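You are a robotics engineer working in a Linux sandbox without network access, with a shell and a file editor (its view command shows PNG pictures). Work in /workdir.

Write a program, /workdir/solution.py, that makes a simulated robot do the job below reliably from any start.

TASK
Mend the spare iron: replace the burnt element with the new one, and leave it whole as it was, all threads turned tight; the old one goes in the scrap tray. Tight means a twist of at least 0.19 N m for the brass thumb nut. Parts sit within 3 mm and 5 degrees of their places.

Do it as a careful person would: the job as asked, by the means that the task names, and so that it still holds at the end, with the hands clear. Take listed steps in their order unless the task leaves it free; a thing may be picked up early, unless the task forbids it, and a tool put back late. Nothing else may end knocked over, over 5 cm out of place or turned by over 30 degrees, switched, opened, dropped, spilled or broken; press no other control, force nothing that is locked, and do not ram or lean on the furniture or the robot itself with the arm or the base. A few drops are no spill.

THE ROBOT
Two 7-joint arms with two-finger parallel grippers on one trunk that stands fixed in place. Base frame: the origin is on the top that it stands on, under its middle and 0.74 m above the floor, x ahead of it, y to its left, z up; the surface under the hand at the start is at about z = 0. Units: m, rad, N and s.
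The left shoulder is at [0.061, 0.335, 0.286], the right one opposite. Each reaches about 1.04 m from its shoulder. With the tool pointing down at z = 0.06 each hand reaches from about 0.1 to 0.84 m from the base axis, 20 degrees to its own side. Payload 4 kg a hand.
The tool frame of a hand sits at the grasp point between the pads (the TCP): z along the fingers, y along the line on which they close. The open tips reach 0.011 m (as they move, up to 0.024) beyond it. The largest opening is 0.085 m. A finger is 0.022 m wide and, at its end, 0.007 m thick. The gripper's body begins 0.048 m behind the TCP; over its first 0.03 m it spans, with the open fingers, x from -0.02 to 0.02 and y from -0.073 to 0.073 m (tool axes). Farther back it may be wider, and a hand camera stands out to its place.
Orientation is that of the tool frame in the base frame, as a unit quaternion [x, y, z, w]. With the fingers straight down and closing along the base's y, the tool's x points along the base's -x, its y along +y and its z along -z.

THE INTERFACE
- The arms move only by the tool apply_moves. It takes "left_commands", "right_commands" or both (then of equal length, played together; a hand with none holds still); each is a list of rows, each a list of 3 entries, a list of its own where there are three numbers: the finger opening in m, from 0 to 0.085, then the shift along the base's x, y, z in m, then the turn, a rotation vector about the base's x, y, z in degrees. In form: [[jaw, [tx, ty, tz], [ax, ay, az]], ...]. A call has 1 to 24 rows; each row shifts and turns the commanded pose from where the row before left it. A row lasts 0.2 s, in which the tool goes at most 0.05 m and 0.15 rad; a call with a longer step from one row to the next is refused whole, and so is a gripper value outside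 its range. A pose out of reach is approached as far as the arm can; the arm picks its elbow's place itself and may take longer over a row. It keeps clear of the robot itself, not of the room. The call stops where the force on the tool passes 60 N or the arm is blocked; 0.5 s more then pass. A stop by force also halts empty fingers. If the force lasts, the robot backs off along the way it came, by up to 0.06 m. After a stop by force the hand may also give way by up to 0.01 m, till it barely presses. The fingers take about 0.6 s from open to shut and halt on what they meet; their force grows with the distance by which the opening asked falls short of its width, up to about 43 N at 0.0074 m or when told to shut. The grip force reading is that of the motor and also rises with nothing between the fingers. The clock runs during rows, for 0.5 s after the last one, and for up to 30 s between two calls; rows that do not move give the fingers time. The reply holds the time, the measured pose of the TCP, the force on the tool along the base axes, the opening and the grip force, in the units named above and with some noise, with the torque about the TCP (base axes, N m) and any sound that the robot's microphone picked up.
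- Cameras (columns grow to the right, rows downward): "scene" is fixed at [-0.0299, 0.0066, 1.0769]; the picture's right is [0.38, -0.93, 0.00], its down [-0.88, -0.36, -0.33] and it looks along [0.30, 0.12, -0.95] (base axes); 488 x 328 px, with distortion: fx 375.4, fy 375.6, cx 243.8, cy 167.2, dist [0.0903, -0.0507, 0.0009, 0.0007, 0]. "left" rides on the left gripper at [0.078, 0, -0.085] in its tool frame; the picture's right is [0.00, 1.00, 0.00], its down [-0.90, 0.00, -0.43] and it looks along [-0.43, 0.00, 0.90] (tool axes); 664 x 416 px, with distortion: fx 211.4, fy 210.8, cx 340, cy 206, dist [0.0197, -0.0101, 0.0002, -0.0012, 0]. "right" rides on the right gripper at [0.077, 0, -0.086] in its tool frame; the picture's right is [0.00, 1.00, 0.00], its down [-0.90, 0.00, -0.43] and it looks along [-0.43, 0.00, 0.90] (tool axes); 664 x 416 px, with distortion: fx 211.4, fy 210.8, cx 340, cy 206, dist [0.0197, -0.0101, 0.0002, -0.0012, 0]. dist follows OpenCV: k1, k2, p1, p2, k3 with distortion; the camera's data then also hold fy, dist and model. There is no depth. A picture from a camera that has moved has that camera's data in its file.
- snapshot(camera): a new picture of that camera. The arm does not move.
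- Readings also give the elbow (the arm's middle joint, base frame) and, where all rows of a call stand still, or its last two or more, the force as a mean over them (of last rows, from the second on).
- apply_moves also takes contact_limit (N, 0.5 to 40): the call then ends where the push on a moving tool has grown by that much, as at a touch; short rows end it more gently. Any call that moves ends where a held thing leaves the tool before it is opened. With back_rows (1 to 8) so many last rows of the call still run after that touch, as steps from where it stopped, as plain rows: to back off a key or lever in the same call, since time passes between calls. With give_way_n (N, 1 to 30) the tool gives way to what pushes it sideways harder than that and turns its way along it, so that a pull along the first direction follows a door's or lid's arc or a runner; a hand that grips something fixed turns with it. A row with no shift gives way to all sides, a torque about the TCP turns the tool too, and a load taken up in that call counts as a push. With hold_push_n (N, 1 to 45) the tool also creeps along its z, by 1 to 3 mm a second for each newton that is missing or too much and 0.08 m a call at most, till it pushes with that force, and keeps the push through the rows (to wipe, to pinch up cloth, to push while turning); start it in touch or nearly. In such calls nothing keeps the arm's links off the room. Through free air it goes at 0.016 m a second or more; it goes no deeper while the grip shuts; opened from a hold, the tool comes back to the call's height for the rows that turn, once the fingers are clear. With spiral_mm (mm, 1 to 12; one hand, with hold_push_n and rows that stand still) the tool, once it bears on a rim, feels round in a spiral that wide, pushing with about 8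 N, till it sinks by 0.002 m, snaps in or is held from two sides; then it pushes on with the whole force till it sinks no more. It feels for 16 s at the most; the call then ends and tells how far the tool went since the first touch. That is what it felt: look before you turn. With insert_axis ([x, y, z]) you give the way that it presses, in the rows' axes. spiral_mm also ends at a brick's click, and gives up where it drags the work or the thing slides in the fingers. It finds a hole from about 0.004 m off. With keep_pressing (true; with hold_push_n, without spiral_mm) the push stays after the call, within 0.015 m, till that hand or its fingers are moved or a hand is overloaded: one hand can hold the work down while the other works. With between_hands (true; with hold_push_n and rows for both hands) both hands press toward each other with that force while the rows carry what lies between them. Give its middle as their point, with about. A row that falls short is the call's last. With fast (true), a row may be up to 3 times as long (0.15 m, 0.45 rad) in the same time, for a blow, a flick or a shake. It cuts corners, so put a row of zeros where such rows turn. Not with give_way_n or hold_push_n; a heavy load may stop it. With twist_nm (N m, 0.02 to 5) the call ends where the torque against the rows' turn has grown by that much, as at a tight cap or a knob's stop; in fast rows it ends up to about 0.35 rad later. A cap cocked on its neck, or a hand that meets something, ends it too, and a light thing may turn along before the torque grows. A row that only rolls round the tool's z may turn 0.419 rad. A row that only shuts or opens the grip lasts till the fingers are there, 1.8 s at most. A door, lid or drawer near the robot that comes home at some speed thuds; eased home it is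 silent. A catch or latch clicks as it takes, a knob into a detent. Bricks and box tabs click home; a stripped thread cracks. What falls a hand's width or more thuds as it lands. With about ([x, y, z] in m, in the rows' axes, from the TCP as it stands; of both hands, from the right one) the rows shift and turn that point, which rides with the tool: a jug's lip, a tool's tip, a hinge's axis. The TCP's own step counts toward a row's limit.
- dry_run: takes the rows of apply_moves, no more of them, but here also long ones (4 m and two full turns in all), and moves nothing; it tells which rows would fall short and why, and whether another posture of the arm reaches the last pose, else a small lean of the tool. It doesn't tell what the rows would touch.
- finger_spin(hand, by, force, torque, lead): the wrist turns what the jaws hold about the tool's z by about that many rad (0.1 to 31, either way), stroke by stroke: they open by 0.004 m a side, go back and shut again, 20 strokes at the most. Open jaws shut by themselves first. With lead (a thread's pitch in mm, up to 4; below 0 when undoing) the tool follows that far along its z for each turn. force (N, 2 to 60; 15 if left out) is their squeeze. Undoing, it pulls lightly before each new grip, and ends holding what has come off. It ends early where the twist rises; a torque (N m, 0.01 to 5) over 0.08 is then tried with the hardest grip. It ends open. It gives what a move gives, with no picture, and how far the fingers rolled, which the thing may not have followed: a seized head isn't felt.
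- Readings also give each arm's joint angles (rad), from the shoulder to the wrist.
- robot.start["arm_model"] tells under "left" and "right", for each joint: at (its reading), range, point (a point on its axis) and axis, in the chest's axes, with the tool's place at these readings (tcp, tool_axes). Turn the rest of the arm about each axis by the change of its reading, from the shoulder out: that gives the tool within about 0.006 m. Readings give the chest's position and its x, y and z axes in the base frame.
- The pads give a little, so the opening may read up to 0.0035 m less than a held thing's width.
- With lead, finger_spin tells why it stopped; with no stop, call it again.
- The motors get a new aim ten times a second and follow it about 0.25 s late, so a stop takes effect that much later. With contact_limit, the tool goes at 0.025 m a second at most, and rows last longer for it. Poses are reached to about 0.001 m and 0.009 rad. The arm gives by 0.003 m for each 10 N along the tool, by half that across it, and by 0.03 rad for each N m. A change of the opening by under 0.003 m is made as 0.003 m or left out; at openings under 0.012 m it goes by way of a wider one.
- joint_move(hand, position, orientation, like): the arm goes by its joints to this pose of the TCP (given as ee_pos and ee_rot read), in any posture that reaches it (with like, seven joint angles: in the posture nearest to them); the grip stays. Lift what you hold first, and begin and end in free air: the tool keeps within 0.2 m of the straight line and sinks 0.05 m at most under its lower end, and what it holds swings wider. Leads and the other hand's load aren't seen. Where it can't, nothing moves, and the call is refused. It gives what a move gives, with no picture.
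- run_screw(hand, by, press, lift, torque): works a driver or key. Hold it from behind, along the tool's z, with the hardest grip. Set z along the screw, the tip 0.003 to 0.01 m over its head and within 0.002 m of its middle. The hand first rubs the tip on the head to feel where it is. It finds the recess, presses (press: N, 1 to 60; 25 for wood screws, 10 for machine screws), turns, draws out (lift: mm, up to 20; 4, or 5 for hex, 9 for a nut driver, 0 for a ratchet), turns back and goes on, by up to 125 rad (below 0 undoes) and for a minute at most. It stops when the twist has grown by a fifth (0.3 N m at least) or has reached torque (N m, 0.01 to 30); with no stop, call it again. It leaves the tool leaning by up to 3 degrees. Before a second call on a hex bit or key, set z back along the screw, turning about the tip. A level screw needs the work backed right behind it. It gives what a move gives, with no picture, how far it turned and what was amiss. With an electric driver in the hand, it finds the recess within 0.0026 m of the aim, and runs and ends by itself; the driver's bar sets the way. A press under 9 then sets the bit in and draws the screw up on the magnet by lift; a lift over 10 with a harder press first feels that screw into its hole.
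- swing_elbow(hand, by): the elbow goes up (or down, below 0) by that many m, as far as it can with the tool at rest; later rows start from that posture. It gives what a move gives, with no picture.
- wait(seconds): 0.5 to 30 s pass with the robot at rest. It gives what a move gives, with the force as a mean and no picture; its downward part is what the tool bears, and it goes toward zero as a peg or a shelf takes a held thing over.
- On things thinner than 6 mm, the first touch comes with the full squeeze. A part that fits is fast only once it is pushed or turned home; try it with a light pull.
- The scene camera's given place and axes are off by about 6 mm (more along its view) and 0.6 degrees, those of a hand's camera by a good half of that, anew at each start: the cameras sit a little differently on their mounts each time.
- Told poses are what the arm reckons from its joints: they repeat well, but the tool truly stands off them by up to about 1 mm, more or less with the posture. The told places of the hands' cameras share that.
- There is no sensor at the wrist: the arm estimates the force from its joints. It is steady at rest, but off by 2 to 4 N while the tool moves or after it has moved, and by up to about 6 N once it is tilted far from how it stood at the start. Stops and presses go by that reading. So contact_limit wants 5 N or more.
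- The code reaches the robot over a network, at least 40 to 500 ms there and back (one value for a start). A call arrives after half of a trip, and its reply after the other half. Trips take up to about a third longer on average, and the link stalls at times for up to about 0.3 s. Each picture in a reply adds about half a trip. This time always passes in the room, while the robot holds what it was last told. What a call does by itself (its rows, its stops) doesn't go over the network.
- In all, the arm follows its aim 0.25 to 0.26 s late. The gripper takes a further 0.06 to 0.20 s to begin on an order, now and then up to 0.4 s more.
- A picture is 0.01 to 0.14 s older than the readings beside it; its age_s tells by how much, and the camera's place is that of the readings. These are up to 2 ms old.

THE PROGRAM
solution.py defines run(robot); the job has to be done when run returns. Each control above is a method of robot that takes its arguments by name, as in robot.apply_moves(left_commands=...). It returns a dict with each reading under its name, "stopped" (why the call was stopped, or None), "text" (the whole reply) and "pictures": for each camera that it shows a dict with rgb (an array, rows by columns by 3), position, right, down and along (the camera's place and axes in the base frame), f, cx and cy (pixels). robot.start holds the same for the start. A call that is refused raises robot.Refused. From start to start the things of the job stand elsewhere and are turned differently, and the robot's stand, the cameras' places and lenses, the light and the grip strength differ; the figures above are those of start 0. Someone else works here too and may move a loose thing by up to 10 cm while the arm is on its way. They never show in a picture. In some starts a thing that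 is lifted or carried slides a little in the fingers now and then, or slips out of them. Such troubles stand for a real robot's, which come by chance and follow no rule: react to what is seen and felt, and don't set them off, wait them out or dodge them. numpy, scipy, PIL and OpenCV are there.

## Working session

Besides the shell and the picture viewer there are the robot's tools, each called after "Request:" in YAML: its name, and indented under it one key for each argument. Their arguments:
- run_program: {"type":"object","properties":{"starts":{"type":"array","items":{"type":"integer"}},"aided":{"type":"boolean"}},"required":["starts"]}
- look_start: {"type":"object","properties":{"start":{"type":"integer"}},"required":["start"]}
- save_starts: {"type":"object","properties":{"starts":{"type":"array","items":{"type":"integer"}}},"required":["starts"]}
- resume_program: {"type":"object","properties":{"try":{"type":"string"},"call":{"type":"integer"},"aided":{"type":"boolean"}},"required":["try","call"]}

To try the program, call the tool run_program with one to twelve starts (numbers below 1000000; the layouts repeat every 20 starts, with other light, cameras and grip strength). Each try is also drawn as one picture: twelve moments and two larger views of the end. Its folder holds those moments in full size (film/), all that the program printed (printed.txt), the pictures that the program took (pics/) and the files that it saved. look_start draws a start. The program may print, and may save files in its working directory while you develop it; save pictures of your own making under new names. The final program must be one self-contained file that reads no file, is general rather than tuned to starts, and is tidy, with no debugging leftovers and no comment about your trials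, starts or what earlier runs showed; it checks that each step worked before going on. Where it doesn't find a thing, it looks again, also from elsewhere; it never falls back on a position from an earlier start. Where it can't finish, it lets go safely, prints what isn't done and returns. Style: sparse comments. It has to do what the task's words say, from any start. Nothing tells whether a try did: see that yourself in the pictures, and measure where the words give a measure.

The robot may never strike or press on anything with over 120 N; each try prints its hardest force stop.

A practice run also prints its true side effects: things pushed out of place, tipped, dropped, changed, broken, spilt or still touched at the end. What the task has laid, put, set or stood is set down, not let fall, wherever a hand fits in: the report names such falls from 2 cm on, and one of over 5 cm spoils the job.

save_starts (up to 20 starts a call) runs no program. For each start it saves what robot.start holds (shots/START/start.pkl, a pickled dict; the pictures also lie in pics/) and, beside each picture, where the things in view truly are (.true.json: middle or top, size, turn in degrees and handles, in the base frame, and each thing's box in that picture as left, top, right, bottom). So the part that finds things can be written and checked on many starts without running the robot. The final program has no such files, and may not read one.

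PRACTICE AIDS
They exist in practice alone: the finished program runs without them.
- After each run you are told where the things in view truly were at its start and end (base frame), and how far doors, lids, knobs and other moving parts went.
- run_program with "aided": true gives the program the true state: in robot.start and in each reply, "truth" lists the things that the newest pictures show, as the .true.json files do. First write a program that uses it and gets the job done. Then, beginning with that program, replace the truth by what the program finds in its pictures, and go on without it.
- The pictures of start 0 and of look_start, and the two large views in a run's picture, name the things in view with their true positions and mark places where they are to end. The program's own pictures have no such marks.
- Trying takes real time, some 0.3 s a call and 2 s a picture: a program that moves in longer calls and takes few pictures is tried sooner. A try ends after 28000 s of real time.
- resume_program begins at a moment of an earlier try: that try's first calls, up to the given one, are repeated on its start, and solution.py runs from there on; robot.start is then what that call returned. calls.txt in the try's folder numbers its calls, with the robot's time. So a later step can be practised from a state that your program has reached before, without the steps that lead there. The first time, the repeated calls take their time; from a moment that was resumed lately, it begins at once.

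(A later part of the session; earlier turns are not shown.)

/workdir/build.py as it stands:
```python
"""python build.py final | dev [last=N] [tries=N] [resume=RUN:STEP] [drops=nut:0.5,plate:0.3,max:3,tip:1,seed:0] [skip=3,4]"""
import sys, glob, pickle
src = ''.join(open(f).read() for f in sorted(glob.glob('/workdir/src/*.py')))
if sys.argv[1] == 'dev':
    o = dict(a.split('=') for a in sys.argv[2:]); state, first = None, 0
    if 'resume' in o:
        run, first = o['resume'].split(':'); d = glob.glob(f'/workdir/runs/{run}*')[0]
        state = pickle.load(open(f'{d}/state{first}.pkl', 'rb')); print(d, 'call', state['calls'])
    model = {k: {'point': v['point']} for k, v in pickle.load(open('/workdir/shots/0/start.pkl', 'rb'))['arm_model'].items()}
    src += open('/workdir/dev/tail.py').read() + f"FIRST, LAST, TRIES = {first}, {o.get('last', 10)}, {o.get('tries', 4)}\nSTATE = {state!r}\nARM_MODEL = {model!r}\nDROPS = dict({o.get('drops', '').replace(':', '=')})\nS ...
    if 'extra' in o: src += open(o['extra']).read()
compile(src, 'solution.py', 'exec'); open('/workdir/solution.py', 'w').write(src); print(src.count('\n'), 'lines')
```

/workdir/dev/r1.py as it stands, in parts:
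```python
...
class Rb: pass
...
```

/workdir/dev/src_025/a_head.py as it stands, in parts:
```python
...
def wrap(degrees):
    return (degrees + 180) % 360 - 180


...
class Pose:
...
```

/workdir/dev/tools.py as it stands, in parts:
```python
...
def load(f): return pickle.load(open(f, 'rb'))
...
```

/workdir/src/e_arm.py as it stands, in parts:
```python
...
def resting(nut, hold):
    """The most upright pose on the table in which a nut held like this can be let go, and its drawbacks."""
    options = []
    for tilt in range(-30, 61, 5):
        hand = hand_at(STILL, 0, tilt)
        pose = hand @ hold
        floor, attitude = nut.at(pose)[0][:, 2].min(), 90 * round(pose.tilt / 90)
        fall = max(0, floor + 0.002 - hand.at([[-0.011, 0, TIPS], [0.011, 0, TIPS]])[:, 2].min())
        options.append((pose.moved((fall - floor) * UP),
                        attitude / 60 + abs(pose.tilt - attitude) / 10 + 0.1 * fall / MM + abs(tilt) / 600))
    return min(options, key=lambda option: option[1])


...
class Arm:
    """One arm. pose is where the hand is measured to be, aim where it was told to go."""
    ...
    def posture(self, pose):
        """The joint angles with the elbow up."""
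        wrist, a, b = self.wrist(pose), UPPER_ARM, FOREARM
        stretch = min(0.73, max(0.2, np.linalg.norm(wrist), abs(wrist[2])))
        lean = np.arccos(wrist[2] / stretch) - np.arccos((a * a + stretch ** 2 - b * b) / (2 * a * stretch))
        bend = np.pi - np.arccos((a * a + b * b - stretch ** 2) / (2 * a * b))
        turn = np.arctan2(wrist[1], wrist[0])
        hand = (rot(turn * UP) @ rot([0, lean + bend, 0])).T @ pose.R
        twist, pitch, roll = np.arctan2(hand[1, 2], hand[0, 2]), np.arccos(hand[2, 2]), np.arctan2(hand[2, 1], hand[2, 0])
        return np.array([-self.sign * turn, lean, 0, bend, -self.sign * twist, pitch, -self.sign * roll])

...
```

```bash
cd /workdir && cat dev/tail.py; cat dev/ed.py; cat dev/r1.py; cat dev/lg.sh; cat dev/f2.py; cat dev/f4.py
```

```text
# ======== development only
import pickle, sys, time, traceback, os
np.set_printoptions(suppress=True, linewidth=220, precision=4)
LOG = open('log.txt', 'w', buffering=1)
DEV = dict(calls=0, t=0.0, n=0, truth=None, depth=0, reply=None)
def log(*a): print('%4d %6.1f ' % (DEV['calls'], DEV['t']) + '  ' * DEV['depth'], *a, file=LOG)
def ps(p):
    if isinstance(p, Pose): return '(%.1f %.1f %.1f y%.2f t%.2f)' % (*p.p * 1000, p.yaw, p.tilt)
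    if isinstance(p, Part): return p.name
    if isinstance(p, Arm): return p.side
    if isinstance(p, View): return 'v%s' % p.n
    if isinstance(p, (list, tuple)): return '[' + ' '.join(ps(x) for x in p[:6]) + ']'
    if isinstance(p, (float, np.floating)): return '%.4f' % p
    if isinstance(p, Shape): return SHAPES.get(id(p), 'shape')
    return str(p)
PARTS = [MAT, TRAY, BURNT, NEW, PLATE, COVER, *NUTS]
SHAPES = {id(p.shape): p.name for p in PARTS}; SHAPES[id(COVER.held)] = 'cover held'; SHAPES[id(SOLE)] = 'sole'
class Proxy:
    def __init__(self, robot): self._r = robot; self.start = robot.start; self.Refused = robot.Refused
    def __getattr__(self, name):
        def call(**kw):
            DEV['calls'] += 1
            try: r = getattr(self._r, name)(**kw)
            except self.Refused as e: log('REFUSED', name, e); raise
            DEV['t'] = r.get('time', DEV['t']); DEV['truth'] = r.get('truth') or DEV['truth']; DEV['reply'] = r
            extra = [l for l in r.get('text', '').split('\n') if l and not l.startswith(('left_', 'right_', 'chest', 'time', 'pictures', 'truth')) and 'joints allow' not in l]
            if name != 'snapshot' and (extra or name != 'apply_moves'): log('!!', name, {k: v for k, v in kw.items() if 'comm' not in k and k not in ('position', 'like', 'orientation')}, ' | '.join(extra)[:330])
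            return r
        return call
_look = Arm.look
def look(self):
    picture = self.robot.snapshot(camera=self.side)['pictures'][self.side]
    v = View(picture, self.pose, self.width, self.mount); DEV['n'] += 1; v.n = DEV['n']
    pic = dict(picture); pic['rgb'] = cv2.imencode('.png', picture['rgb'])[1]
    pickle.dump(dict(pic=pic, p=self.pose.p, R=self.pose.R, w=self.width, q=self.joints, side=self.side, mount=self.mount, truth=DEV['truth']), open('v%03d.pkl' % v.n, 'wb'))
    log('look', v.n, self.side, ps(self.pose), 'w %.4f' % self.width, 'F', self.force.round(1))
    return v
Arm.look = look
def traced(owner, name, enter=True):
    f = getattr(owner, name) if owner else globals()[name]
    def g(*a, **k):
        args = ' '.join(ps(x) for x in (a[1:] if owner in (Bench, Job) else a))
        if enter: log(name, args)
        DEV['depth'] += 1
        try: r = f(*a, **k)
        finally: DEV['depth'] -= 1
        if not enter: log(name, args, '->', ps(r))
        return r
    if owner: setattr(owner, name, g)
    else: globals()[name] = g
for n in 'calibrate search take lift release set_down find_iron look_round'.split(): traced(Bench, n)
for n in 'pick_out free_spot plan element_clings make_out spot_nut inspect plan_nut'.split(): traced(Bench, n, False)
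for n in 'sight_iron get_past start_nut put_aside free_hands give_up_load'.split(): traced(Job, n)
traced(Arm, 'feel', False); traced(Arm, 'weigh', False); traced(None, 'calibrate', False)
_go, _spin, _travel = Arm.go, Arm.spin, Bench.travel
def go(self, target, step=0.04):
    _go(self, target, step); log('go', ps(target), 'err (%.1f %.1f %.1f a%.1f)' % (*(self.pose.p - target.p) * 1e3, gap(self.pose, target)[1]), 'F', self.force.round(0))
def spin(self, d):
    b = self.pose; _spin(self, d); log('spin %.0f' % d, 'got %.1f' % wrap(self.pose.yaw - b.yaw - d), 'drift', ((self.pose.p - b.p) * 1e3).round(1), 'F', self.force.round(0), 'T', DEV['reply'][self.side + '_ft_torque'], 'w', self.width)
_route, _rows_along, ROUTES = Arm.route, rows_along, []
def route(self, *a):
    r = _route(self, *a); ROUTES.append((a[1], r[0], self)); return r
def rows_along(places, turns):
    r = _rows_along(places, turns); k = [i for i, x in enumerate(ROUTES) if x[1] is places][0]; loc = sys._getframe(1).f_locals
    if len(ROUTES) > 3 or ROUTES[k][2].load: log('route', ROUTES[k][2].side, '%.3f' % ROUTES[k][0], k, 'of', len(ROUTES), 'rows', len(r), 'cost %.3f' % loc['best'][0])
    del ROUTES[:]; return r
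Arm.go, Arm.spin, Arm.route = go, spin, route
_settle = settle
def settle(views, shape, pose, spread, nudge=0.004):
    r = _settle(views, shape, pose, spread, nudge); d = pose.inv() @ r[0]
    log('settle', ps(views), ps(shape), ps(r[0]), 'd', (d.p * 1e3).round(1), np.degrees(rotvec(d.R)).round(2), 'met %.2f vis %.2f' % r[1:])
    FITS.append(([v.n for v in views], ps(shape), r[0].p, r[0].R, r[1], r[2])); pickle.dump(FITS, open('fits.pkl', 'wb'))
    return r
FITS = []
RNG = np.random.default_rng(0)
DROP = dict(left=None, count=0)
_lift, _follow = Bench.lift, Arm.follow
def lift(self, arm):
    DROP['left'] = None
    key = 'nut' if arm.load in NUTS else {BURNT: 'burnt', NEW: 'new', PLATE: 'plate', COVER: 'cover'}[arm.load]
    if DROP['count'] < DROPS.get('max', 3) and RNG.random() < DROPS.get(key, 0):
        DROP['left'] = RNG.uniform(0.02, 0.25 if key != 'nut' else 0.16); DROP['part'] = arm.load
    _lift(self, arm)
def follow(self, path, **options):
    if DROP['left'] is not None and self.load is DROP['part']:
        poses = [self.aim] + path; way = np.cumsum([np.linalg.norm(b.p - a.p) for a, b in zip(poses, poses[1:])])
        if way[-1] > DROP['left']:
            k = int(np.argmax(way > DROP['left'])); DROP['left'] = None; DROP['count'] += 1
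            _follow(self, path[:k + 1], **options)
            if self.load in NUTS and DROPS.get('tip'):
                back = self.aim; _follow(self, line(back, Pose(back.p + [0, 0, 0.01], back.R @ rot_y(-RNG.uniform(20, 60)))))
            log('DROP', self.load.name, ps(self.pose @ self.hold)); print('injected drop of', self.load.name, ps(self.pose @ self.hold))
            self.jaw = self.width + 0.01; _follow(self, [self.aim]); self.jaw = 0.0; _follow(self, [self.aim])
            return 'the held thing left the tool'
        DROP['left'] -= way[-1]
    return _follow(self, path, **options)
Bench.lift, Arm.follow = lift, follow
def state(job):
    P = lambda p: (p.p.tolist(), p.R.tolist())
    return dict(where={p.name: P(v) for p, v in job.where.items()}, iron=P(job.iron), table=cv2.imencode('.png', job.table)[1].tobytes(), busy=job.arms.index(job.busy), mounts=[a.mount.tolist() for a in job.arms], jaws=[a.jaw for a in job.arms], calls=DEV['calls'])
_attempt = attempt
def attempt(job, name, step, arguments, tries=7):
    names = [s[0] for s in job.steps()]; k = names.index(name) if name in names else 99
    if k < FIRST or LAST < k < 99 or k in SKIP: return True
    if STATE and k == FIRST:
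        P = lambda p: Pose(p[0], np.array(p[1]))
        job.where = {p: P(STATE['where'][p.name]) for p in PARTS if p.name in STATE['where']}; job.iron = P(STATE['iron'])
        job.table = cv2.imdecode(np.frombuffer(STATE['table'], np.uint8), 0); job.busy = job.arms[STATE['busy']]; DEV['calls'] = STATE['calls']
        for a, m, j in zip(job.arms, STATE['mounts'], STATE['jaws']): a.mount, a.jaw = np.array(m), j
    if job.iron is not None: pickle.dump(state(job), open('state%d.pkl' % k, 'wb'))
    log('=====', k, name)
    def logged(*a):
        try: step(*a)
        except Trouble as t: log('TROUBLE', t); raise
    ok = _attempt(job, name, logged, arguments, min(tries, TRIES))
    for t in DEV['truth'] or []:
        if 'foot_top_z' in t and 'leaflet' not in t['name']: log('   T', t['name'], t['centre'], t['yaw'], t['tilt'])
    if k == LAST or not ok: print('step', k, 'ok' if ok else 'FAILED', 't', DEV['t'], 'calls', DEV['calls'])
    return ok
_run = run
def run(robot):
    global RNG
    p = Proxy(robot); RNG = np.random.default_rng(int(robot.start['pictures']['left']['rgb'].sum()) + DROPS.get('seed', 0) if 'left' in robot.start.get('pictures', {}) else 1)
    if STATE:
        p.start = dict(robot.start); p.start.update(robot.wait(seconds=0.5)); STATE['calls'] += 1
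        p.start.setdefault('arm_model', ARM_MODEL)
    try: _run(p)
    except Exception: log(traceback.format_exc()); print(traceback.format_exc()[-900:])
def sub(f, a, b):
    f = '/workdir/src/' + [n for n in __import__('os').listdir('/workdir/src') if n.startswith(f + '_')][0]
    s = open(f).read(); assert s.count(a) == 1, (f, s.count(a), a); open(f, 'w').write(s.replace(a, b))
def swap(f, start, end, new):
    """Replaces from the text start up to (not including) the text end."""
    f = '/workdir/src/' + [n for n in __import__('os').listdir('/workdir/src') if n.startswith(f + '_')][0]
    s = open(f).read(); assert s.count(start) == 1, (f, start); a = s.index(start); b = s.index(end, a + 1) if end else len(s)
    open(f, 'w').write(s[:a] + new + s[b:])
exec(open('/workdir/dev/lib.py').read())
class Rb: pass
def bench(run,k,st):
    Rb.start=load(f'shots/{st}/start.pkl'); job=Job(Rb); S=load(f'{rundir(run)}/state{k}.pkl'); P=lambda p: Pose(p[0],np.array(p[1]))
    job.where={PARTS[n]:P(p) for n,p in S['where'].items()}; job.iron=P(S['iron']); job.table=cv2.imdecode(np.frombuffer(S['table'],np.uint8),0); return job
if __name__=='__main__':
    job=bench('023_start0',5,0); arm=job.arms[1]; d=load(rundir('023_start0')+'/v067.pkl')
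    arm.aim=arm.pose=Pose(d['p'],d['R']); arm.joints=d['q']; arm.load=BURNT; arm.hold=grip_on(BURNT,0,-15).inv(); print(d['q'], load(rundir('023_start0')+'/v068.pkl')['q'])
    target=job.hand_for(arm,Pose([.2949,.3237,.004],yaw=108.65),.05)
    path=arm.route(target,.181,(0,.5),-.06)
    h=job.heights(BURNT); im=np.dstack([(h/0.3*255).clip(0,255).astype(np.uint8)]*3)
    for p in path[::4]:
        q=(p@arm.hold).at(BURNT.footprint); cv2.polylines(im,[np.stack(cell(q)[::-1],1).astype(np.int32)],True,(255,0,0)); print(ps(p), q[40].round(3))
    save('v/a.png',up(np.ascontiguousarray(im[250:650,150:520][::-1]),2))
#!/bin/bash
# lg.sh RUN FROM_CALL TO_CALL [width]: brief log
awk -v a=$2 -v b=$3 '$1>=a && $1<=b' /workdir/runs/$1/log.txt | grep -v " go (\| look [0-9]\|swing_elbow\|   T " | sed 's/  */ /g' | cut -c1-${4:-170}
exec(open('/workdir/dev/r1.py').read().split("if __name__")[0])
import time
rng=np.random.default_rng(int(sys.argv[1]))
for case in range(int(sys.argv[2])):
    run,st,k=[('024_start14',14,99),('024_start0',0,9),('024_start2',2,9),('024_start9',9,3),('024_start10',10,10)][case%5]
    job=bench(run,k,st); nut=NUTS[1]
    h=job.heights(nut,0.012)
    while True:
        p=job.iron.at([0.1,0,0])+rng.normal(0,0.09,3); z=h[cell(p)]
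        if z<0.0095 and job.table[cell(p)]: break
    att=rng.choice([0,90,90,180]); R=rot_z(rng.uniform(0,360))@rot_y(att); pose=Pose([p[0],p[1],0],R); pose=pose.moved((z-nut.at(pose)[0][:,2].min())*UP)
    job.where[nut]=pose; print('---',run,k,ps(pose),'in iron',(job.iron.inv().at(pose.p)*1e3).round(0))
    def set_down(a,t):
        job.where[nut]=t; a.load=None; hand=t@a.hold.inv(); print('     set',ps(t),'hand',ps(hand),'roll %.0f comfort %.2f'%(a.roll(hand),a.comfort(hand)))
    job.set_down=set_down
    for n in range(8):
        t=time.time(); handy=job.handiest(job.home(nut).p,job.aside(nut).p)
        arm,grip=job.plan_nut(nut,handy); hand=job.where[nut]@grip
        ready=arm is handy and grip.tilt>179 and np.hypot(*grip.p[:2])<MM
        print('  ',arm.side,'grip',ps(grip),'hand',ps(hand),'girth %.3f roll %.0f comfort %.2f'%(nut.girth(grip),arm.roll(hand),arm.comfort(hand)),'ready' if ready else '','%.1fs'%(time.time()-t))
        if ready: break
        arm.load,arm.hold,arm.girth=nut,grip.inv(),nut.girth(grip)
        try: job.put_aside(arm)
        except Trouble as e: print('   TROUBLE',e); break
exec(open('/workdir/dev/r1.py').read().split("if __name__")[0])
import time
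rng=np.random.default_rng(0); runs={}
for d in sorted(glob.glob('runs/02[345]*')):
    if os.path.exists(d+'/state6.pkl'): runs[int(d.split('start')[1])]=d[5:]
print(sorted(runs)); N=int(sys.argv[1]); tally={}
for st,run in sorted(runs.items()):
    for case in range(N):
        job=bench(run,6,st); job.busy=job.arms[0]; part=NEW; h=job.heights(part,0.01); p0=job.where[part]
        if case:
            for _ in range(100):
                a=rng.uniform(0,7); p=Pose(p0.at(part.middle)+rng.uniform(.05,.1)*np.array([np.cos(a),np.sin(a),0]),yaw=p0.yaw+rng.uniform(-30,30))@Pose(-part.middle)
                if h[cell(p.at(part.spots))].max()<.001: job.where[part]=p.at_height(0); break
        trail=[ps(job.where[part])]
        def take(arm,part,grip): arm.load,arm.hold,arm.girth=part,grip.inv(),.022; job.busy=arm; trail.append('%s y%.0f t%.0f c%.2f'%(arm.side,grip.yaw,180-grip.tilt,arm.comfort(job.where[part]@grip))); return True
        def set_down(a,t): job.where[part]=t; a.load=None; trail.append(ps(t))
        job.take,job.lift,job.set_down=take,lambda a:0,set_down; t=time.time()
        try: arm,target=job.fetch(part,[job.home(part)]); c=arm.comfort(target@arm.hold.inv()); trail.append('end c%.2f'%c)
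        except Trouble as e: trail.append('TROUBLE %s'%e); c=-1
        tally[len(trail)//2]=tally.get(len(trail)//2,0)+1
        if len(trail)>3 or c<.2: print(st,case,' | '.join(trail[:7]+trail[7:][-1:]),'%.1fs'%(time.time()-t))
print(tally)
```

```bash
cd /workdir && cat > dev/e31.py <<'EOF'
import sys; sys.path.insert(0,'dev'); from ed import *
sub('e', "bend, -self.sign * twist, pitch", "bend, self.sign * twist, pitch")
sub('e', "for tilt in range(-30, 61, 5):", "for tilt in range(-30, 46, 5):")
sub('e', "attitude / 60 + abs(pose.tilt - attitude) / 10 + 0.1", "attitude / 60 + ((pose.tilt - attitude) / 22) ** 4 + abs(pose.tilt - attitude) / 100 + 0.1")
EOF
python dev/e31.py && python build.py final && timeout 550 python dev/f2.py 0 10
```

```text
1664 lines
--- 024_start14 99 (398.7 107.6 12.4 y-66.29 t90.00) in iron [ 16. 118.  -8.]
   left grip (-16.5 0.0 18.5 y180.00 t120.00) hand (406.1 90.6 28.8 y113.71 t150.00) girth 0.025 roll -23 comfort 1.00  0.4s
     set (420.0 -106.1 4.6 y-0.00 t15.00) hand (408.9 -106.1 26.7 y180.00 t135.00) roll 73 comfort 0.66
   left grip (0.0 0.0 28.0 y135.00 t180.00) hand (427.2 -106.1 31.7 y135.99 t165.00) girth 0.025 roll 0 comfort 1.00 ready 1.0s
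--- 024_start0 9 (285.5 -135.8 14.0 y-97.32 t180.00) in iron [309.   3.  -6.]
   left grip (-5.5 3.2 -13.9 y150.00 t30.00) hand (287.9 -141.6 27.9 y112.68 t150.00) girth 0.025 roll -2 comfort 0.60  1.1s
     set (395.0 -124.6 17.1 y-8.50 t105.00) hand (383.2 -124.6 26.7 y180.00 t135.00) roll 77 comfort 0.86
   left grip (-16.5 9.5 7.0 y60.00 t90.00) hand (406.7 -124.6 33.6 y90.00 t165.00) girth 0.014 roll -43 comfort 1.00  0.4s
     set (420.0 -54.6 12.3 y90.00 t90.00) hand (420.0 -47.6 31.3 y180.00 t180.00) roll 46 comfort 1.00
   left grip (-14.2 8.2 18.5 y150.00 t120.00) hand (420.0 -36.1 28.7 y-90.00 t150.00) girth 0.025 roll 120 comfort 0.95  0.4s
     set (410.0 -69.6 4.6 y29.15 t15.00) hand (398.9 -69.6 26.7 y180.00 t135.00) roll 73 comfort 0.41
   left grip (0.0 0.0 28.0 y105.00 t180.00) hand (417.2 -69.6 31.7 y135.99 t165.00) girth 0.025 roll -2 comfort 1.00 ready 1.0s
--- 024_start2 9 (162.9 -175.9 9.0 y152.17 t0.00) in iron [149. -66. -11.]
   left grip (0.0 0.0 28.0 y-135.00 t180.00) hand (162.9 -175.9 37.0 y17.17 t180.00) girth 0.025 roll -84 comfort 1.00 ready 1.1s
--- 024_start9 3 (213.0 -161.3 21.4 y-125.83 t90.00) in iron [183. -67.   1.]
   left grip (-19.0 0.0 7.0 y-90.00 t90.00) hand (208.9 -166.9 40.4 y144.17 t180.00) girth 0.014 roll 37 comfort 1.00  0.4s
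     set (400.0 -91.2 12.4 y-90.00 t90.00) hand (400.0 -98.2 31.4 y180.00 t180.00) roll 52 comfort 1.00
   left grip (-16.5 0.0 18.5 y180.00 t120.00) hand (400.0 -109.7 28.8 y90.00 t150.00) girth 0.025 roll -30 comfort 0.50  0.4s
     set (420.0 -206.2 4.6 y-0.00 t15.00) hand (408.9 -206.2 26.7 y180.00 t135.00) roll 76 comfort 1.00
   left grip (-3.5 3.5 27.4 y135.00 t165.00) hand (423.7 -202.8 31.9 y135.99 t168.63) girth 0.025 roll 7 comfort 1.00  1.0s
     set (229.7 -206.2 9.0 y44.01 t0.00) hand (224.8 -206.2 36.4 y179.01 t165.00) roll 80 comfort 0.62
   left grip (0.0 0.0 28.0 y60.00 t180.00) hand (229.7 -206.2 37.0 y104.01 t180.00) girth 0.025 roll -4 comfort 1.00 ready 1.1s
--- 024_start10 10 (187.8 -39.9 12.4 y-170.87 t90.00) in iron [118. -91.  -8.]
   left grip (-19.0 0.0 9.0 y180.00 t90.00) hand (178.9 -41.3 31.4 y9.13 t180.00) girth 0.025 roll -99 comfort 1.00  0.4s
     set (390.0 -133.8 12.4 y-0.00 t90.00) hand (399.0 -133.8 31.4 y180.00 t180.00) roll 54 comfort 1.00
   left grip (-16.5 0.0 18.5 y180.00 t120.00) hand (408.5 -133.8 28.8 y180.00 t150.00) girth 0.025 roll 43 comfort 0.51  0.4s
     set (420.0 -148.8 4.6 y-0.00 t15.00) hand (408.9 -148.8 26.7 y180.00 t135.00) roll 75 comfort 0.96
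   left grip (0.0 0.0 28.0 y135.00 t180.00) hand (427.2 -148.8 31.7 y135.99 t165.00) girth 0.025 roll 3 comfort 0.90 ready 1.0s
--- 024_start14 99 (351.9 156.7 21.4 y115.87 t90.00) in iron [-34.  72.   1.]
   right grip (-16.7 0.0 22.1 y180.00 t120.00) hand (342.3 176.6 38.1 y-64.13 t150.00) girth 0.025 roll 44 comfort 0.56  0.4s
     set (495.0 93.9 3.2 y-0.00 t15.00) hand (484.6 93.9 28.9 y180.00 t135.00) roll -64 comfort 0.45
   left grip (-4.7 -1.3 27.4 y15.00 t165.00) hand (497.5 92.7 30.9 y14.51 t176.13) girth 0.025 roll -135 comfort 1.00  1.0s
     set (420.0 -106.1 1.1 y165.05 t5.00) hand (422.5 -106.1 28.7 y180.00 t170.00) roll 46 comfort 1.00
   left grip (0.0 0.0 28.0 y-45.00 t180.00) hand (417.6 -106.1 29.0 y120.09 t175.00) girth 0.025 roll -7 comfort 1.00 ready 1.0s
--- 024_start0 9 (402.9 143.8 12.4 y81.78 t90.00) in iron [ 30. 121.  -8.]
   left grip (-16.5 0.0 18.5 y180.00 t120.00) hand (405.5 162.1 28.8 y-98.22 t150.00) girth 0.025 roll 84 comfort 1.00  0.4s
     set (410.0 -69.6 4.6 y-0.00 t15.00) hand (398.9 -69.6 26.7 y180.00 t135.00) roll 73 comfort 0.41
   left grip (0.0 0.0 28.0 y135.00 t180.00) hand (417.2 -69.6 31.7 y135.99 t165.00) girth 0.025 roll -2 comfort 1.00 ready 1.0s
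--- 024_start2 9 (405.2 35.2 14.0 y-76.64 t180.00) in iron [-62. 176.  -6.]
   left grip (-6.3 0.0 -13.9 y180.00 t30.00) hand (406.6 29.1 27.9 y103.36 t150.00) girth 0.025 roll -27 comfort 1.00  1.1s
     set (390.0 -14.9 17.1 y45.00 t105.00) hand (381.6 -23.3 26.7 y-135.00 t135.00) roll 117 comfort 1.00
   left grip (-19.0 0.0 7.0 y90.00 t90.00) hand (398.3 -6.6 33.6 y135.00 t165.00) girth 0.014 roll -10 comfort 1.00  0.4s
     set (395.0 -254.9 12.4 y90.00 t90.00) hand (395.0 -247.9 31.4 y180.00 t180.00) roll 60 comfort 0.71
   left grip (-16.5 0.0 18.5 y180.00 t120.00) hand (395.0 -236.4 28.8 y-90.00 t150.00) girth 0.025 roll 141 comfort 1.00  0.4s
     set (420.0 -254.9 4.6 y-0.00 t15.00) hand (408.9 -254.9 26.7 y180.00 t135.00) roll 77 comfort 0.47
   left grip (-4.7 1.3 27.4 y-15.00 t165.00) hand (422.5 -253.6 32.3 y-14.51 t176.13) girth 0.025 roll -137 comfort 0.67  1.0s
     set (375.0 -239.9 1.1 y-165.05 t5.00) hand (377.5 -239.9 28.7 y180.00 t170.00) roll 57 comfort 0.54
   left grip (0.0 0.0 28.0 y-75.00 t180.00) hand (372.6 -239.9 29.0 y120.09 t175.00) girth 0.025 roll 3 comfort 1.00 ready 1.0s
--- 024_start9 3 (171.2 -78.7 12.4 y54.10 t90.00) in iron [ 101. -109.   -8.]
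   left grip (-20.3 5.4 9.0 y-15.00 t90.00) hand (172.0 -68.2 32.7 y54.10 t165.00) girth 0.025 roll -44 comfort 1.00  0.5s
     set (405.0 -226.2 12.3 y180.00 t90.00) hand (396.0 -226.2 33.3 y180.00 t180.00) roll 59 comfort 0.97
   left grip (-15.9 4.3 18.5 y165.00 t120.00) hand (386.5 -226.2 28.7 y-0.00 t150.00) girth 0.025 roll -107 comfort 1.00  0.4s
     set (420.0 -206.2 4.6 y14.51 t15.00) hand (408.9 -206.2 26.7 y180.00 t135.00) roll 76 comfort 1.00
   left grip (-2.5 4.3 27.4 y120.00 t165.00) hand (423.7 -202.8 31.9 y135.99 t168.63) girth 0.025 roll 7 comfort 1.00  0.9s
     set (229.7 -206.2 9.0 y59.13 t0.00) hand (224.8 -206.2 36.4 y179.13 t165.00) roll 80 comfort 0.62
   left grip (0.0 0.0 28.0 y45.00 t180.00) hand (229.7 -206.2 37.0 y104.13 t180.00) girth 0.025 roll -3 comfort 1.00 ready 1.1s
--- 024_start10 10 (435.2 -65.7 12.4 y-118.08 t90.00) in iron [145. 156.  -8.]
   left grip (-16.5 0.0 18.5 y180.00 t120.00) hand (426.5 -82.0 28.8 y61.92 t150.00) girth 0.025 roll -56 comfort 1.00  0.4s
     set (420.0 -148.8 4.6 y-0.00 t15.00) hand (408.9 -148.8 26.7 y180.00 t135.00) roll 75 comfort 0.96
   left grip (0.0 0.0 28.0 y135.00 t180.00) hand (427.2 -148.8 31.7 y135.99 t165.00) girth 0.025 roll 3 comfort 0.90 ready 0.9s
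```

```bash
cd /workdir && for r in 026_start19 026_start0 026_start3; do echo == $r; grep -n "TROUBLE\|=====" runs/$r/log.txt | cut -c1-260 | tail -12; done
```

```text
== 026_start19
1:   0    0.0  ===== 0 look over the bench
30:  19   51.6  ===== 1 take the heel nut off
101:  91  175.0  ===== 2 take the nose nut off
173: 165  304.0  ===== 3 take the cover off
211: 186  328.7  ===== 4 take the pressure plate off
246: 205  350.0  ===== 5 put the burnt element in the scrap tray
264: 222  382.4  TROUBLE the burnt element slipped
283: 242  432.9  TROUBLE the right arm was stopped: it fell short
297: 246  436.8  ===== 99 take the hands away
300: 248  438.6  TROUBLE the right arm was stopped: it fell short
== 026_start0
1:   0    0.0  ===== 0 look over the bench
29:  18   54.4  ===== 1 take the heel nut off
104: 116  247.0  TROUBLE the heel nut slipped
153: 171  349.3  TROUBLE the heel nut slipped
269: 281  585.7  TROUBLE the heel nut slipped
356: 363  755.0  TROUBLE the right arm was stopped: it fell short
364: 363  755.0  ===== 99 take the hands away
== 026_start3
1:   0    0.0  ===== 0 look over the bench
29:  18   52.7  ===== 1 take the heel nut off
87:  87  195.0  TROUBLE the heel nut slipped
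136: 142  296.6  TROUBLE the heel nut slipped
179: 180  379.1  TROUBLE the heel nut slipped
304: 297  615.9  TROUBLE the right arm was stopped: it fell short
312: 297  615.9  ===== 99 take the hands away
```

```bash
cd /workdir && timeout 550 python dev/f4.py 8
```

```text
[0, 1, 2, 3, 4, 5, 6, 7, 8, 9, 10, 11, 12, 13, 14, 15, 16, 17, 18]
2 1 (210.2 -422.9 0.0 y-148.61 t0.00) | right y-90 t20 c0.51 | (228.9 -328.0 0.0 y-90.04 t0.00) | left y180 t10 c0.79 | end c1.00 0.2s
2 3 (216.7 -431.5 0.0 y-131.45 t0.00) | right y-90 t20 c0.84 | (228.9 -328.0 0.0 y-90.04 t0.00) | left y180 t10 c0.79 | end c1.00 0.1s
8 7 (172.2 -425.4 0.0 y-49.15 t0.00) | right y180 t15 c0.45 | end c0.18 0.0s
{1: 150, 2: 2}
```

```bash
cd /workdir && sed -n 262,305p runs/026_start19/log.txt | sed 's/  */ /g' | cut -c1-420; echo; sed -n 345,370p runs/026_start0/log.txt | sed 's/  */ /g' | cut -c1-420
```

```text
 219 377.5 route right 0.150 88 of 89 rows 26 cost 0.000
 220 380.3 DROP burnt element (235.0 134.4 120.4 y-28.42 t0.25)
 222 382.4 TROUBLE the burnt element slipped
 222 382.4 free_hands 
 222 382.4 give_up_load right
 224 384.4 search burnt element
 224 384.4 look_round [0.3222 0.0874 0. ] 0.2000
 227 387.7 look 53 right (322.2 87.4 199.6 y123.03 t179.84) w 0.0851 F [-0.7 -1. -0.5]
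 229 392.0 look 54 right (322.4 87.3 200.4 y-122.20 t179.74) w 0.0851 F [-1.4 -1.4 -1.1]
 231 398.4 !! swing_elbow {'hand': 'right', 'by': 0.04531023989401739} 
 232 398.4 look 55 right (321.9 87.5 199.7 y-7.22 t179.84) w 0.0851 F [-0.3 0.3 -0.4]
 232 398.4 settle [v53 v54 v55] burnt element (222.6 146.0 29.6 y-32.84 t42.30) d [ 0. -0.1 0.1] [0. 0. 0.01] met 0.65 vis 0.74
 232 398.4 settle [v53 v54 v55] burnt element (222.6 146.0 29.6 y-32.85 t42.29) d [ 0. -0.1 0.1] [ 0.01 -0.01 -0. ] met 0.65 vis 0.74
 232 398.4 make_out burnt element [v53 v54 v55] -> True
 234 409.1 route left 0.180 122 of 123 rows 29 cost 0.003
 237 416.9 look 56 left (372.9 322.9 198.9 y179.66 t179.64) w 0.0851 F [ 0.8 -0.8 1.4]
 237 416.9 settle [v56] scrap tray (261.2 325.4 -1.8 y80.71 t0.00) d [ 0. -0.3 -0.3] [0. 0. 0.01] met 0.91 vis 0.47
 237 416.9 plan burnt element [(245.2 227.7 4.0 y80.71 t0.00) (277.2 423.1 4.0 y-99.29 t0.00)] [0 180] range(-20, 31, 5) -> [right (45.5 0.0 31.3 y-0.00 t150.00) (277.2 423.1 4.0 y-99.29 t0.00)]
 237 416.9 take right burnt element (45.5 0.0 31.3 y-0.00 t150.00)
 237 416.9 route left 0.180 97 of 98 rows 22 cost 0.000
 242 432.9 !! apply_moves {} right hand out of reach, approached as far as the arm can: row 3 (row 3: joint 6 at its end (1 is at the shoulder); short by 0.031 m and 0.0 rad)
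 242 432.9 TROUBLE the right arm was stopped: it fell short
 242 432.9 free_hands 
 244 435.1 !! apply_moves {} right hand out of reach, approached as far as the arm can: row 2 (row 2: joint 6 at its end (1 is at the shoulder); short by 0.006 m and 0.0 rad)
 244 435.1 free_hands 
 246 436.8 !! apply_moves {} right hand out of reach, approached as far as the arm can: row 1 (row 1: joint 6 at its end (1 is at the shoulder); short by 0.009 m and 0.017 rad)
 246 436.8 T new element [0.322, -0.356, 0.012] 17.0 0
 246 436.8 T pressure plate [0.425, -0.162, 0.013] -90.0 0
 246 436.8 T iron cover [0.432, 0.097, 0.05] -90.0 0
 246 436.8 T brass thumb nut [0.329, -0.156, 0.016] 105.0 0
 246 436.8 T brass thumb nut [0.229, -0.154, 0.016] 105.0 0
 246 436.8 T burnt element [0.312, 0.105, 0.046] -29.0 42
 246 436.8 T soleplate [0.278, -0.028, 0.038] -90.0 0
 246 436.8 T rubber service mat [0.279, -0.03, 0.005] -90.0 0
 246 436.8 T scrap tray [0.263, 0.325, 0.014] -99.0 0
 246 436.8 ===== 99 take the hands away
 246 436.8 free_hands 
 248 438.6 !! apply_moves {} right hand out of reach, approached as far as the arm can: row 1 (row 1: joint 6 at its end (1 is at the shoulder); short by 0.005 m and 0.017 rad)
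 248 438.6 TROUBLE the right arm was stopped: it fell short
 248 438.6 free_hands 
 250 440.5 !! apply_moves {} right hand out of reach, approached as far as the arm can: row 1 (row 1: joint 6 at its end (1 is at the shoulder); short by 0.009 m and 0.017 rad)
 250 440.5 find_iron 
 253 446.6 look 57 right (278.5 -27.8 200.8 y179.89 t179.84) w 0.0851 F [-0.2 -0.7 -0.6]
 253 446.6 settle [v57] sole (276.3 74.4 20.2 y-89.48 t0.00) d [-0.8 -2.9 0. ] [-0. 0. 0.73] met 0.86 vis 0.59

 352 730.4 look 83 right (414.1 -80.2 64.3 y179.80 t120.00) w 0.0248 F [-1. 1.6 0. ]
 352 730.4 settle [v83] heel nut (429.9 -80.7 39.6 y-0.20 t0.11) d [-0.3 -0.3 -0.2] [0. 0.03 0. ] met 0.89 vis 0.32
 353 731.6 go (414.2 -80.1 61.7 y-180.00 t119.97) err (-0.5 -0.0 0.5 a0.3) F [-3. 1. -1.]
 354 734.3 feel right (414.2 -80.1 23.7 y-180.00 t119.97) -> 0.0000
 354 734.3 release right
 356 737.3 search heel nut
 356 737.3 look_round [ 0.43 -0.0806 0. ] 0.2000
 359 744.1 look 84 right (429.2 -80.8 199.6 y98.92 t179.64) w 0.0848 F [-0.4 1.6 0.9]
 361 751.6 !! swing_elbow {'hand': 'right', 'by': 0.03778488551424419} 
 362 751.6 look 85 right (429.9 -80.1 200.1 y-146.03 t179.77) w 0.0848 F [0.7 0.3 0.9]
 363 755.0 !! apply_moves {} right hand out of reach, approached as far as the arm can: row 11 (row 11: joint 6, 7 at its end (1 is at the shoulder); short by 0.002 m and 0.122 rad)
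 363 755.0 TROUBLE the right arm was stopped: it fell short
 363 755.0 T new element [0.344, -0.241, 0.012] -9.0 0
 363 755.0 T iron cover [0.28, 0.072, 0.072] -90.0 0
 363 755.0 T brass thumb nut [0.431, -0.08, 0.007] 127.0 0
 363 755.0 T brass thumb nut [0.28, -0.008, 0.064] -90.0 0
 363 755.0 T rubber service mat [0.28, 0.07, 0.005] -90.0 0
 363 755.0 T soleplate [0.28, 0.072, 0.038] -90.0 0
 363 755.0 T scrap tray [0.261, 0.416, 0.014] -71.0 0
 363 755.0 ===== 99 take the hands away
 363 755.0 free_hands 
 364 755.9 T new element [0.344, -0.241, 0.012] -9.0 0
 364 755.9 T iron cover [0.28, 0.072, 0.072] -90.0 0
 364 755.9 T brass thumb nut [0.431, -0.08, 0.007] 127.0 0
 364 755.9 T brass thumb nut [0.28, -0.008, 0.064] -90.0 0
 364 755.9 T rubber service mat [0.28, 0.07, 0.005] -90.0 0
```

```bash
cd /workdir && for d in runs/02[3456]*; do n=$(grep -c "joint_move" $d/log.txt); [ "$n" -gt 2 ] && echo $d $n; done; cat > dev/j1.py <<'EOF'
exec(open('/workdir/dev/r1.py').read().split("if __name__")[0])
for d in sorted(glob.glob('runs/02[456]*')):
    st=int(d.split('start')[1]); Rb.start=load(f'shots/{st}/start.pkl'); arms={s:Arm(Rb,s) for s in('left','right')}
    worst=[]
    for f in sorted(glob.glob(d+'/v*.pkl')):
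        v=load(f); a=arms[v['side']]; q=np.array(v['q']); m=a.posture(Pose(v['p'],v['R']))
        e=np.degrees(abs(wrap(np.degrees(q-m))*np.pi/180))
        if q[5]<0 or q[1]<0<m[1] or e.max()>40: worst.append((f[-8:-4],np.degrees(q).round(0).astype(int).tolist(),np.degrees(m).round(0).astype(int).tolist()))
    if worst: print(d,len(worst),worst[:2])
EOF
python dev/j1.py
```

```text
runs/024_start0 41 [('v010', [99, 56, 70, 80, -52, 80, -98], [66, 40, 0, 78, 0, 62, -135]), ('v011', [99, 60, 66, 83, -56, 73, -96], [66, 45, 0, 82, 0, 53, -135])]
runs/024_start10 47 [('v010', [-3, 51, -87, 119, 55, 70, 75], [49, 17, 0, 120, 0, 43, 135]), ('v011', [1, 55, -79, 123, 64, 64, 70], [49, 25, 0, 125, 0, 31, 136])]
runs/024_start12 30 [('v010', [98, 54, 67, 79, -50, 78, -99], [66, 40, 0, 78, 0, 62, -135]), ('v011', [97, 58, 63, 83, -53, 71, -97], [66, 45, 0, 82, 0, 54, -135])]
runs/024_start13 22 [('v010', [-2, 53, -89, 118, 57, 73, 73], [49, 17, 0, 120, 0, 43, 135]), ('v011', [1, 58, -82, 123, 66, 67, 67], [49, 25, 0, 124, 0, 30, 135])]
runs/024_start14 34 [('v010', [-12, 51, -92, 124, 56, 71, 71], [43, 14, 0, 126, 0, 41, 135]), ('v011', [-7, 55, -82, 129, 65, 64, 64], [43, 22, 0, 131, 0, 27, 135])]
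runs/024_start15 42 [('v010', [-2, 54, -90, 118, 57, 74, 73], [49, 18, 0, 120, 0, 43, 135]), ('v011', [1, 59, -82, 122, 66, 68, 68], [49, 25, 0, 124, 0, 31, 135])]
runs/024_start2 42 [('v010', [18, 58, -88, 108, 60, 79, 77], [64, 23, 0, 110, 0, 47, 135]), ('v011', [20, 63, -81, 112, 67, 73, 73], [64, 30, 0, 114, 0, 36, 136])]
runs/024_start9 43 [('v010', [6, 56, -88, 111, 59, 76, 76], [54, 22, 0, 113, 0, 45, 135]), ('v011', [9, 61, -81, 115, 66, 71, 71], [54, 29, 0, 117, 0, 35, 135])]
runs/025_start1 42 [('v010', [14, 61, -87, 104, 62, 81, 78], [58, 26, 0, 106, 0, 48, 135]), ('v011', [15, 65, -82, 108, 68, 76, 75], [58, 32, 0, 110, 0, 38, 135])]
runs/025_start12 42 [('v010', [98, 54, 67, 80, -50, 78, -100], [66, 41, 0, 78, 0, 61, -135]), ('v011', [98, 58, 63, 83, -53, 71, -97], [66, 45, 0, 82, 0, 53, -135])]
runs/025_start13 47 [('v010', [-2, 54, -90, 119, 57, 73, 73], [49, 17, 0, 120, 0, 42, 135]), ('v011', [1, 58, -81, 123, 66, 67, 67], [49, 25, 0, 124, 0, 30, 134])]
runs/025_start14 44 [('v010', [-11, 39, -79, 124, 46, 57, 84], [43, 14, 0, 126, 0, 40, 136]), ('v011', [-3, 43, -68, 129, 57, 49, 75], [43, 22, 0, 131, -1, 27, 136])]
runs/025_start16 45 [('v010', [-12, 49, -90, 125, 54, 68, 72], [43, 14, 0, 126, 0, 40, 135]), ('v011', [-6, 53, -80, 129, 65, 60, 65], [43, 22, 0, 131, 0, 27, 135])]
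runs/025_start17 44 [('v010', [-2, 54, -90, 118, 58, 74, 73], [50, 18, 0, 120, 0, 42, 135]), ('v011', [2, 59, -82, 123, 66, 67, 67], [50, 26, 0, 124, 0, 30, 135])]
runs/025_start18 45 [('v010', [98, 55, 67, 79, -50, 78, -100], [67, 41, 0, 78, 0, 62, -135]), ('v011', [97, 58, 63, 83, -53, 71, -97], [66, 45, 0, 82, 0, 53, -135])]
runs/025_start3 45 [('v010', [98, 54, 67, 80, -50, 78, -99], [66, 41, 0, 78, 0, 61, -135]), ('v011', [98, 58, 63, 83, -53, 71, -97], [66, 45, 0, 82, 0, 53, -135])]
runs/025_start4 44 [('v010', [99, 56, 70, 80, -53, 80, -98], [66, 41, 0, 78, 0, 61, -135]), ('v011', [99, 60, 66, 84, -56, 73, -95], [66, 45, 0, 82, 0, 53, -135])]
runs/025_start5 49 [('v010', [-12, 51, -92, 125, 56, 70, 70], [43, 13, 0, 127, 0, 40, 136]), ('v011', [-6, 56, -82, 129, 66, 64, 64], [44, 22, 0, 131, 0, 27, 135])]
runs/025_start6 46 [('v010', [-2, 54, -90, 119, 57, 73, 73], [49, 17, 0, 120, 0, 42, 135]), ('v011', [1, 58, -81, 123, 66, 67, 67], [49, 25, 0, 125, 0, 30, 135])]
runs/025_start8 22 [('v010', [18, 61, -91, 109, 62, 81, 75], [64, 23, 0, 110, 0, 46, 136]), ('v011', [20, 65, -84, 113, 69, 76, 71], [65, 30, 0, 114, 0, 36, 135])]
runs/026_start0 23 [('v010', [99, 56, 70, 80, -53, 80, -98], [66, 40, 0, 78, 0, 61, -135]), ('v011', [99, 61, 67, 83, -57, 74, -95], [67, 45, 0, 82, 0, 53, -135])]
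runs/026_start10 48 [('v010', [-2, 53, -89, 119, 57, 73, 73], [49, 17, 0, 121, 0, 42, 135]), ('v011', [1, 57, -81, 123, 66, 66, 67], [49, 25, 0, 125, 0, 30, 134])]
runs/026_start11 54 [('v010', [104, 51, 64, 85, -47, 74, -99], [71, 38, 0, 83, 0, 59, -135]), ('v011', [103, 55, 60, 88, -51, 67, -97], [71, 43, 0, 86, 0, 51, -135])]
runs/026_start13 49 [('v010', [-2, 56, -92, 119, 59, 76, 70], [49, 17, 0, 120, 0, 42, 135]), ('v011', [1, 61, -84, 123, 67, 70, 66], [49, 26, 0, 124, 0, 31, 134])]
runs/026_start15 23 [('v010', [-2, 54, -90, 118, 57, 74, 73], [49, 18, 0, 120, 0, 43, 135]), ('v011', [1, 58, -81, 123, 66, 67, 67], [49, 25, 0, 124, 0, 30, 135])]
runs/026_start19 22 [('v010', [-2, 53, -89, 119, 57, 73, 73], [50, 17, 0, 120, 0, 42, 135]), ('v011', [1, 58, -82, 123, 66, 67, 68], [50, 25, 0, 125, 0, 30, 135])]
runs/026_start2 47 [('v010', [18, 58, -88, 109, 60, 78, 76], [65, 24, 0, 110, 0, 46, 135]), ('v011', [20, 63, -82, 112, 67, 73, 72], [65, 30, 0, 114, 0, 36, 135])]
runs/026_start3 19 [('v010', [99, 56, 69, 80, -52, 80, -98], [66, 41, 0, 78, 0, 62, -135]), ('v011', [98, 60, 66, 83, -56, 73, -95], [66, 45, 0, 82, 0, 53, -135])]
runs/026_start5 43 [('v010', [-11, 52, -92, 125, 56, 71, 70], [44, 14, 0, 126, 0, 40, 135]), ('v011', [-7, 56, -83, 129, 66, 64, 63], [43, 22, 0, 131, 0, 27, 135])]
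runs/026_start7 53 [('v010', [104, 43, 59, 95, -41, 66, -100], [69, 33, 0, 93, 0, 54, -135]), ('v011', [102, 48, 54, 98, -45, 58, -97], [69, 38, 0, 97, 0, 45, -135])]
runs/026_start8 23 [('v010', [18, 61, -90, 108, 62, 81, 75], [65, 24, 0, 110, 0, 47, 135]), ('v011', [20, 66, -84, 112, 69, 76, 71], [65, 30, 0, 114, 0, 36, 135])]
runs/026_start9 46 [('v010', [7, 56, -87, 111, 59, 76, 76], [55, 22, 0, 113, 0, 45, 135]), ('v011', [9, 61, -81, 116, 67, 71, 71], [54, 29, 0, 117, 0, 34, 135])]
```

```bash
cd /workdir && sed -i 's/ or e.max()>40//' dev/j1.py && python dev/j1.py; grep -c joint_move runs/02[3456]*/calls.txt | grep -v ":2$"
```

```text
runs/026_start0 5 [('v054', [-32, 56, -8, 139, 62, -60, 19], [-26, 56, 0, 139, -116, 66, -164]), ('v073', [-34, 57, -10, 139, 62, -58, 20], [-26, 56, 0, 139, -116, 66, -165])]
runs/026_start3 4 [('v061', [-36, 57, -10, 139, 64, -58, 20], [-28, 56, 0, 139, -114, 66, -164]), ('v071', [81, 56, 13, 140, -60, -57, -22], [71, 56, 0, 140, 116, 66, 164])]
runs/026_start5 1 [('v128', [43, 55, 9, 132, -78, -54, -9], [37, 55, 0, 132, 102, 61, 173])]
```

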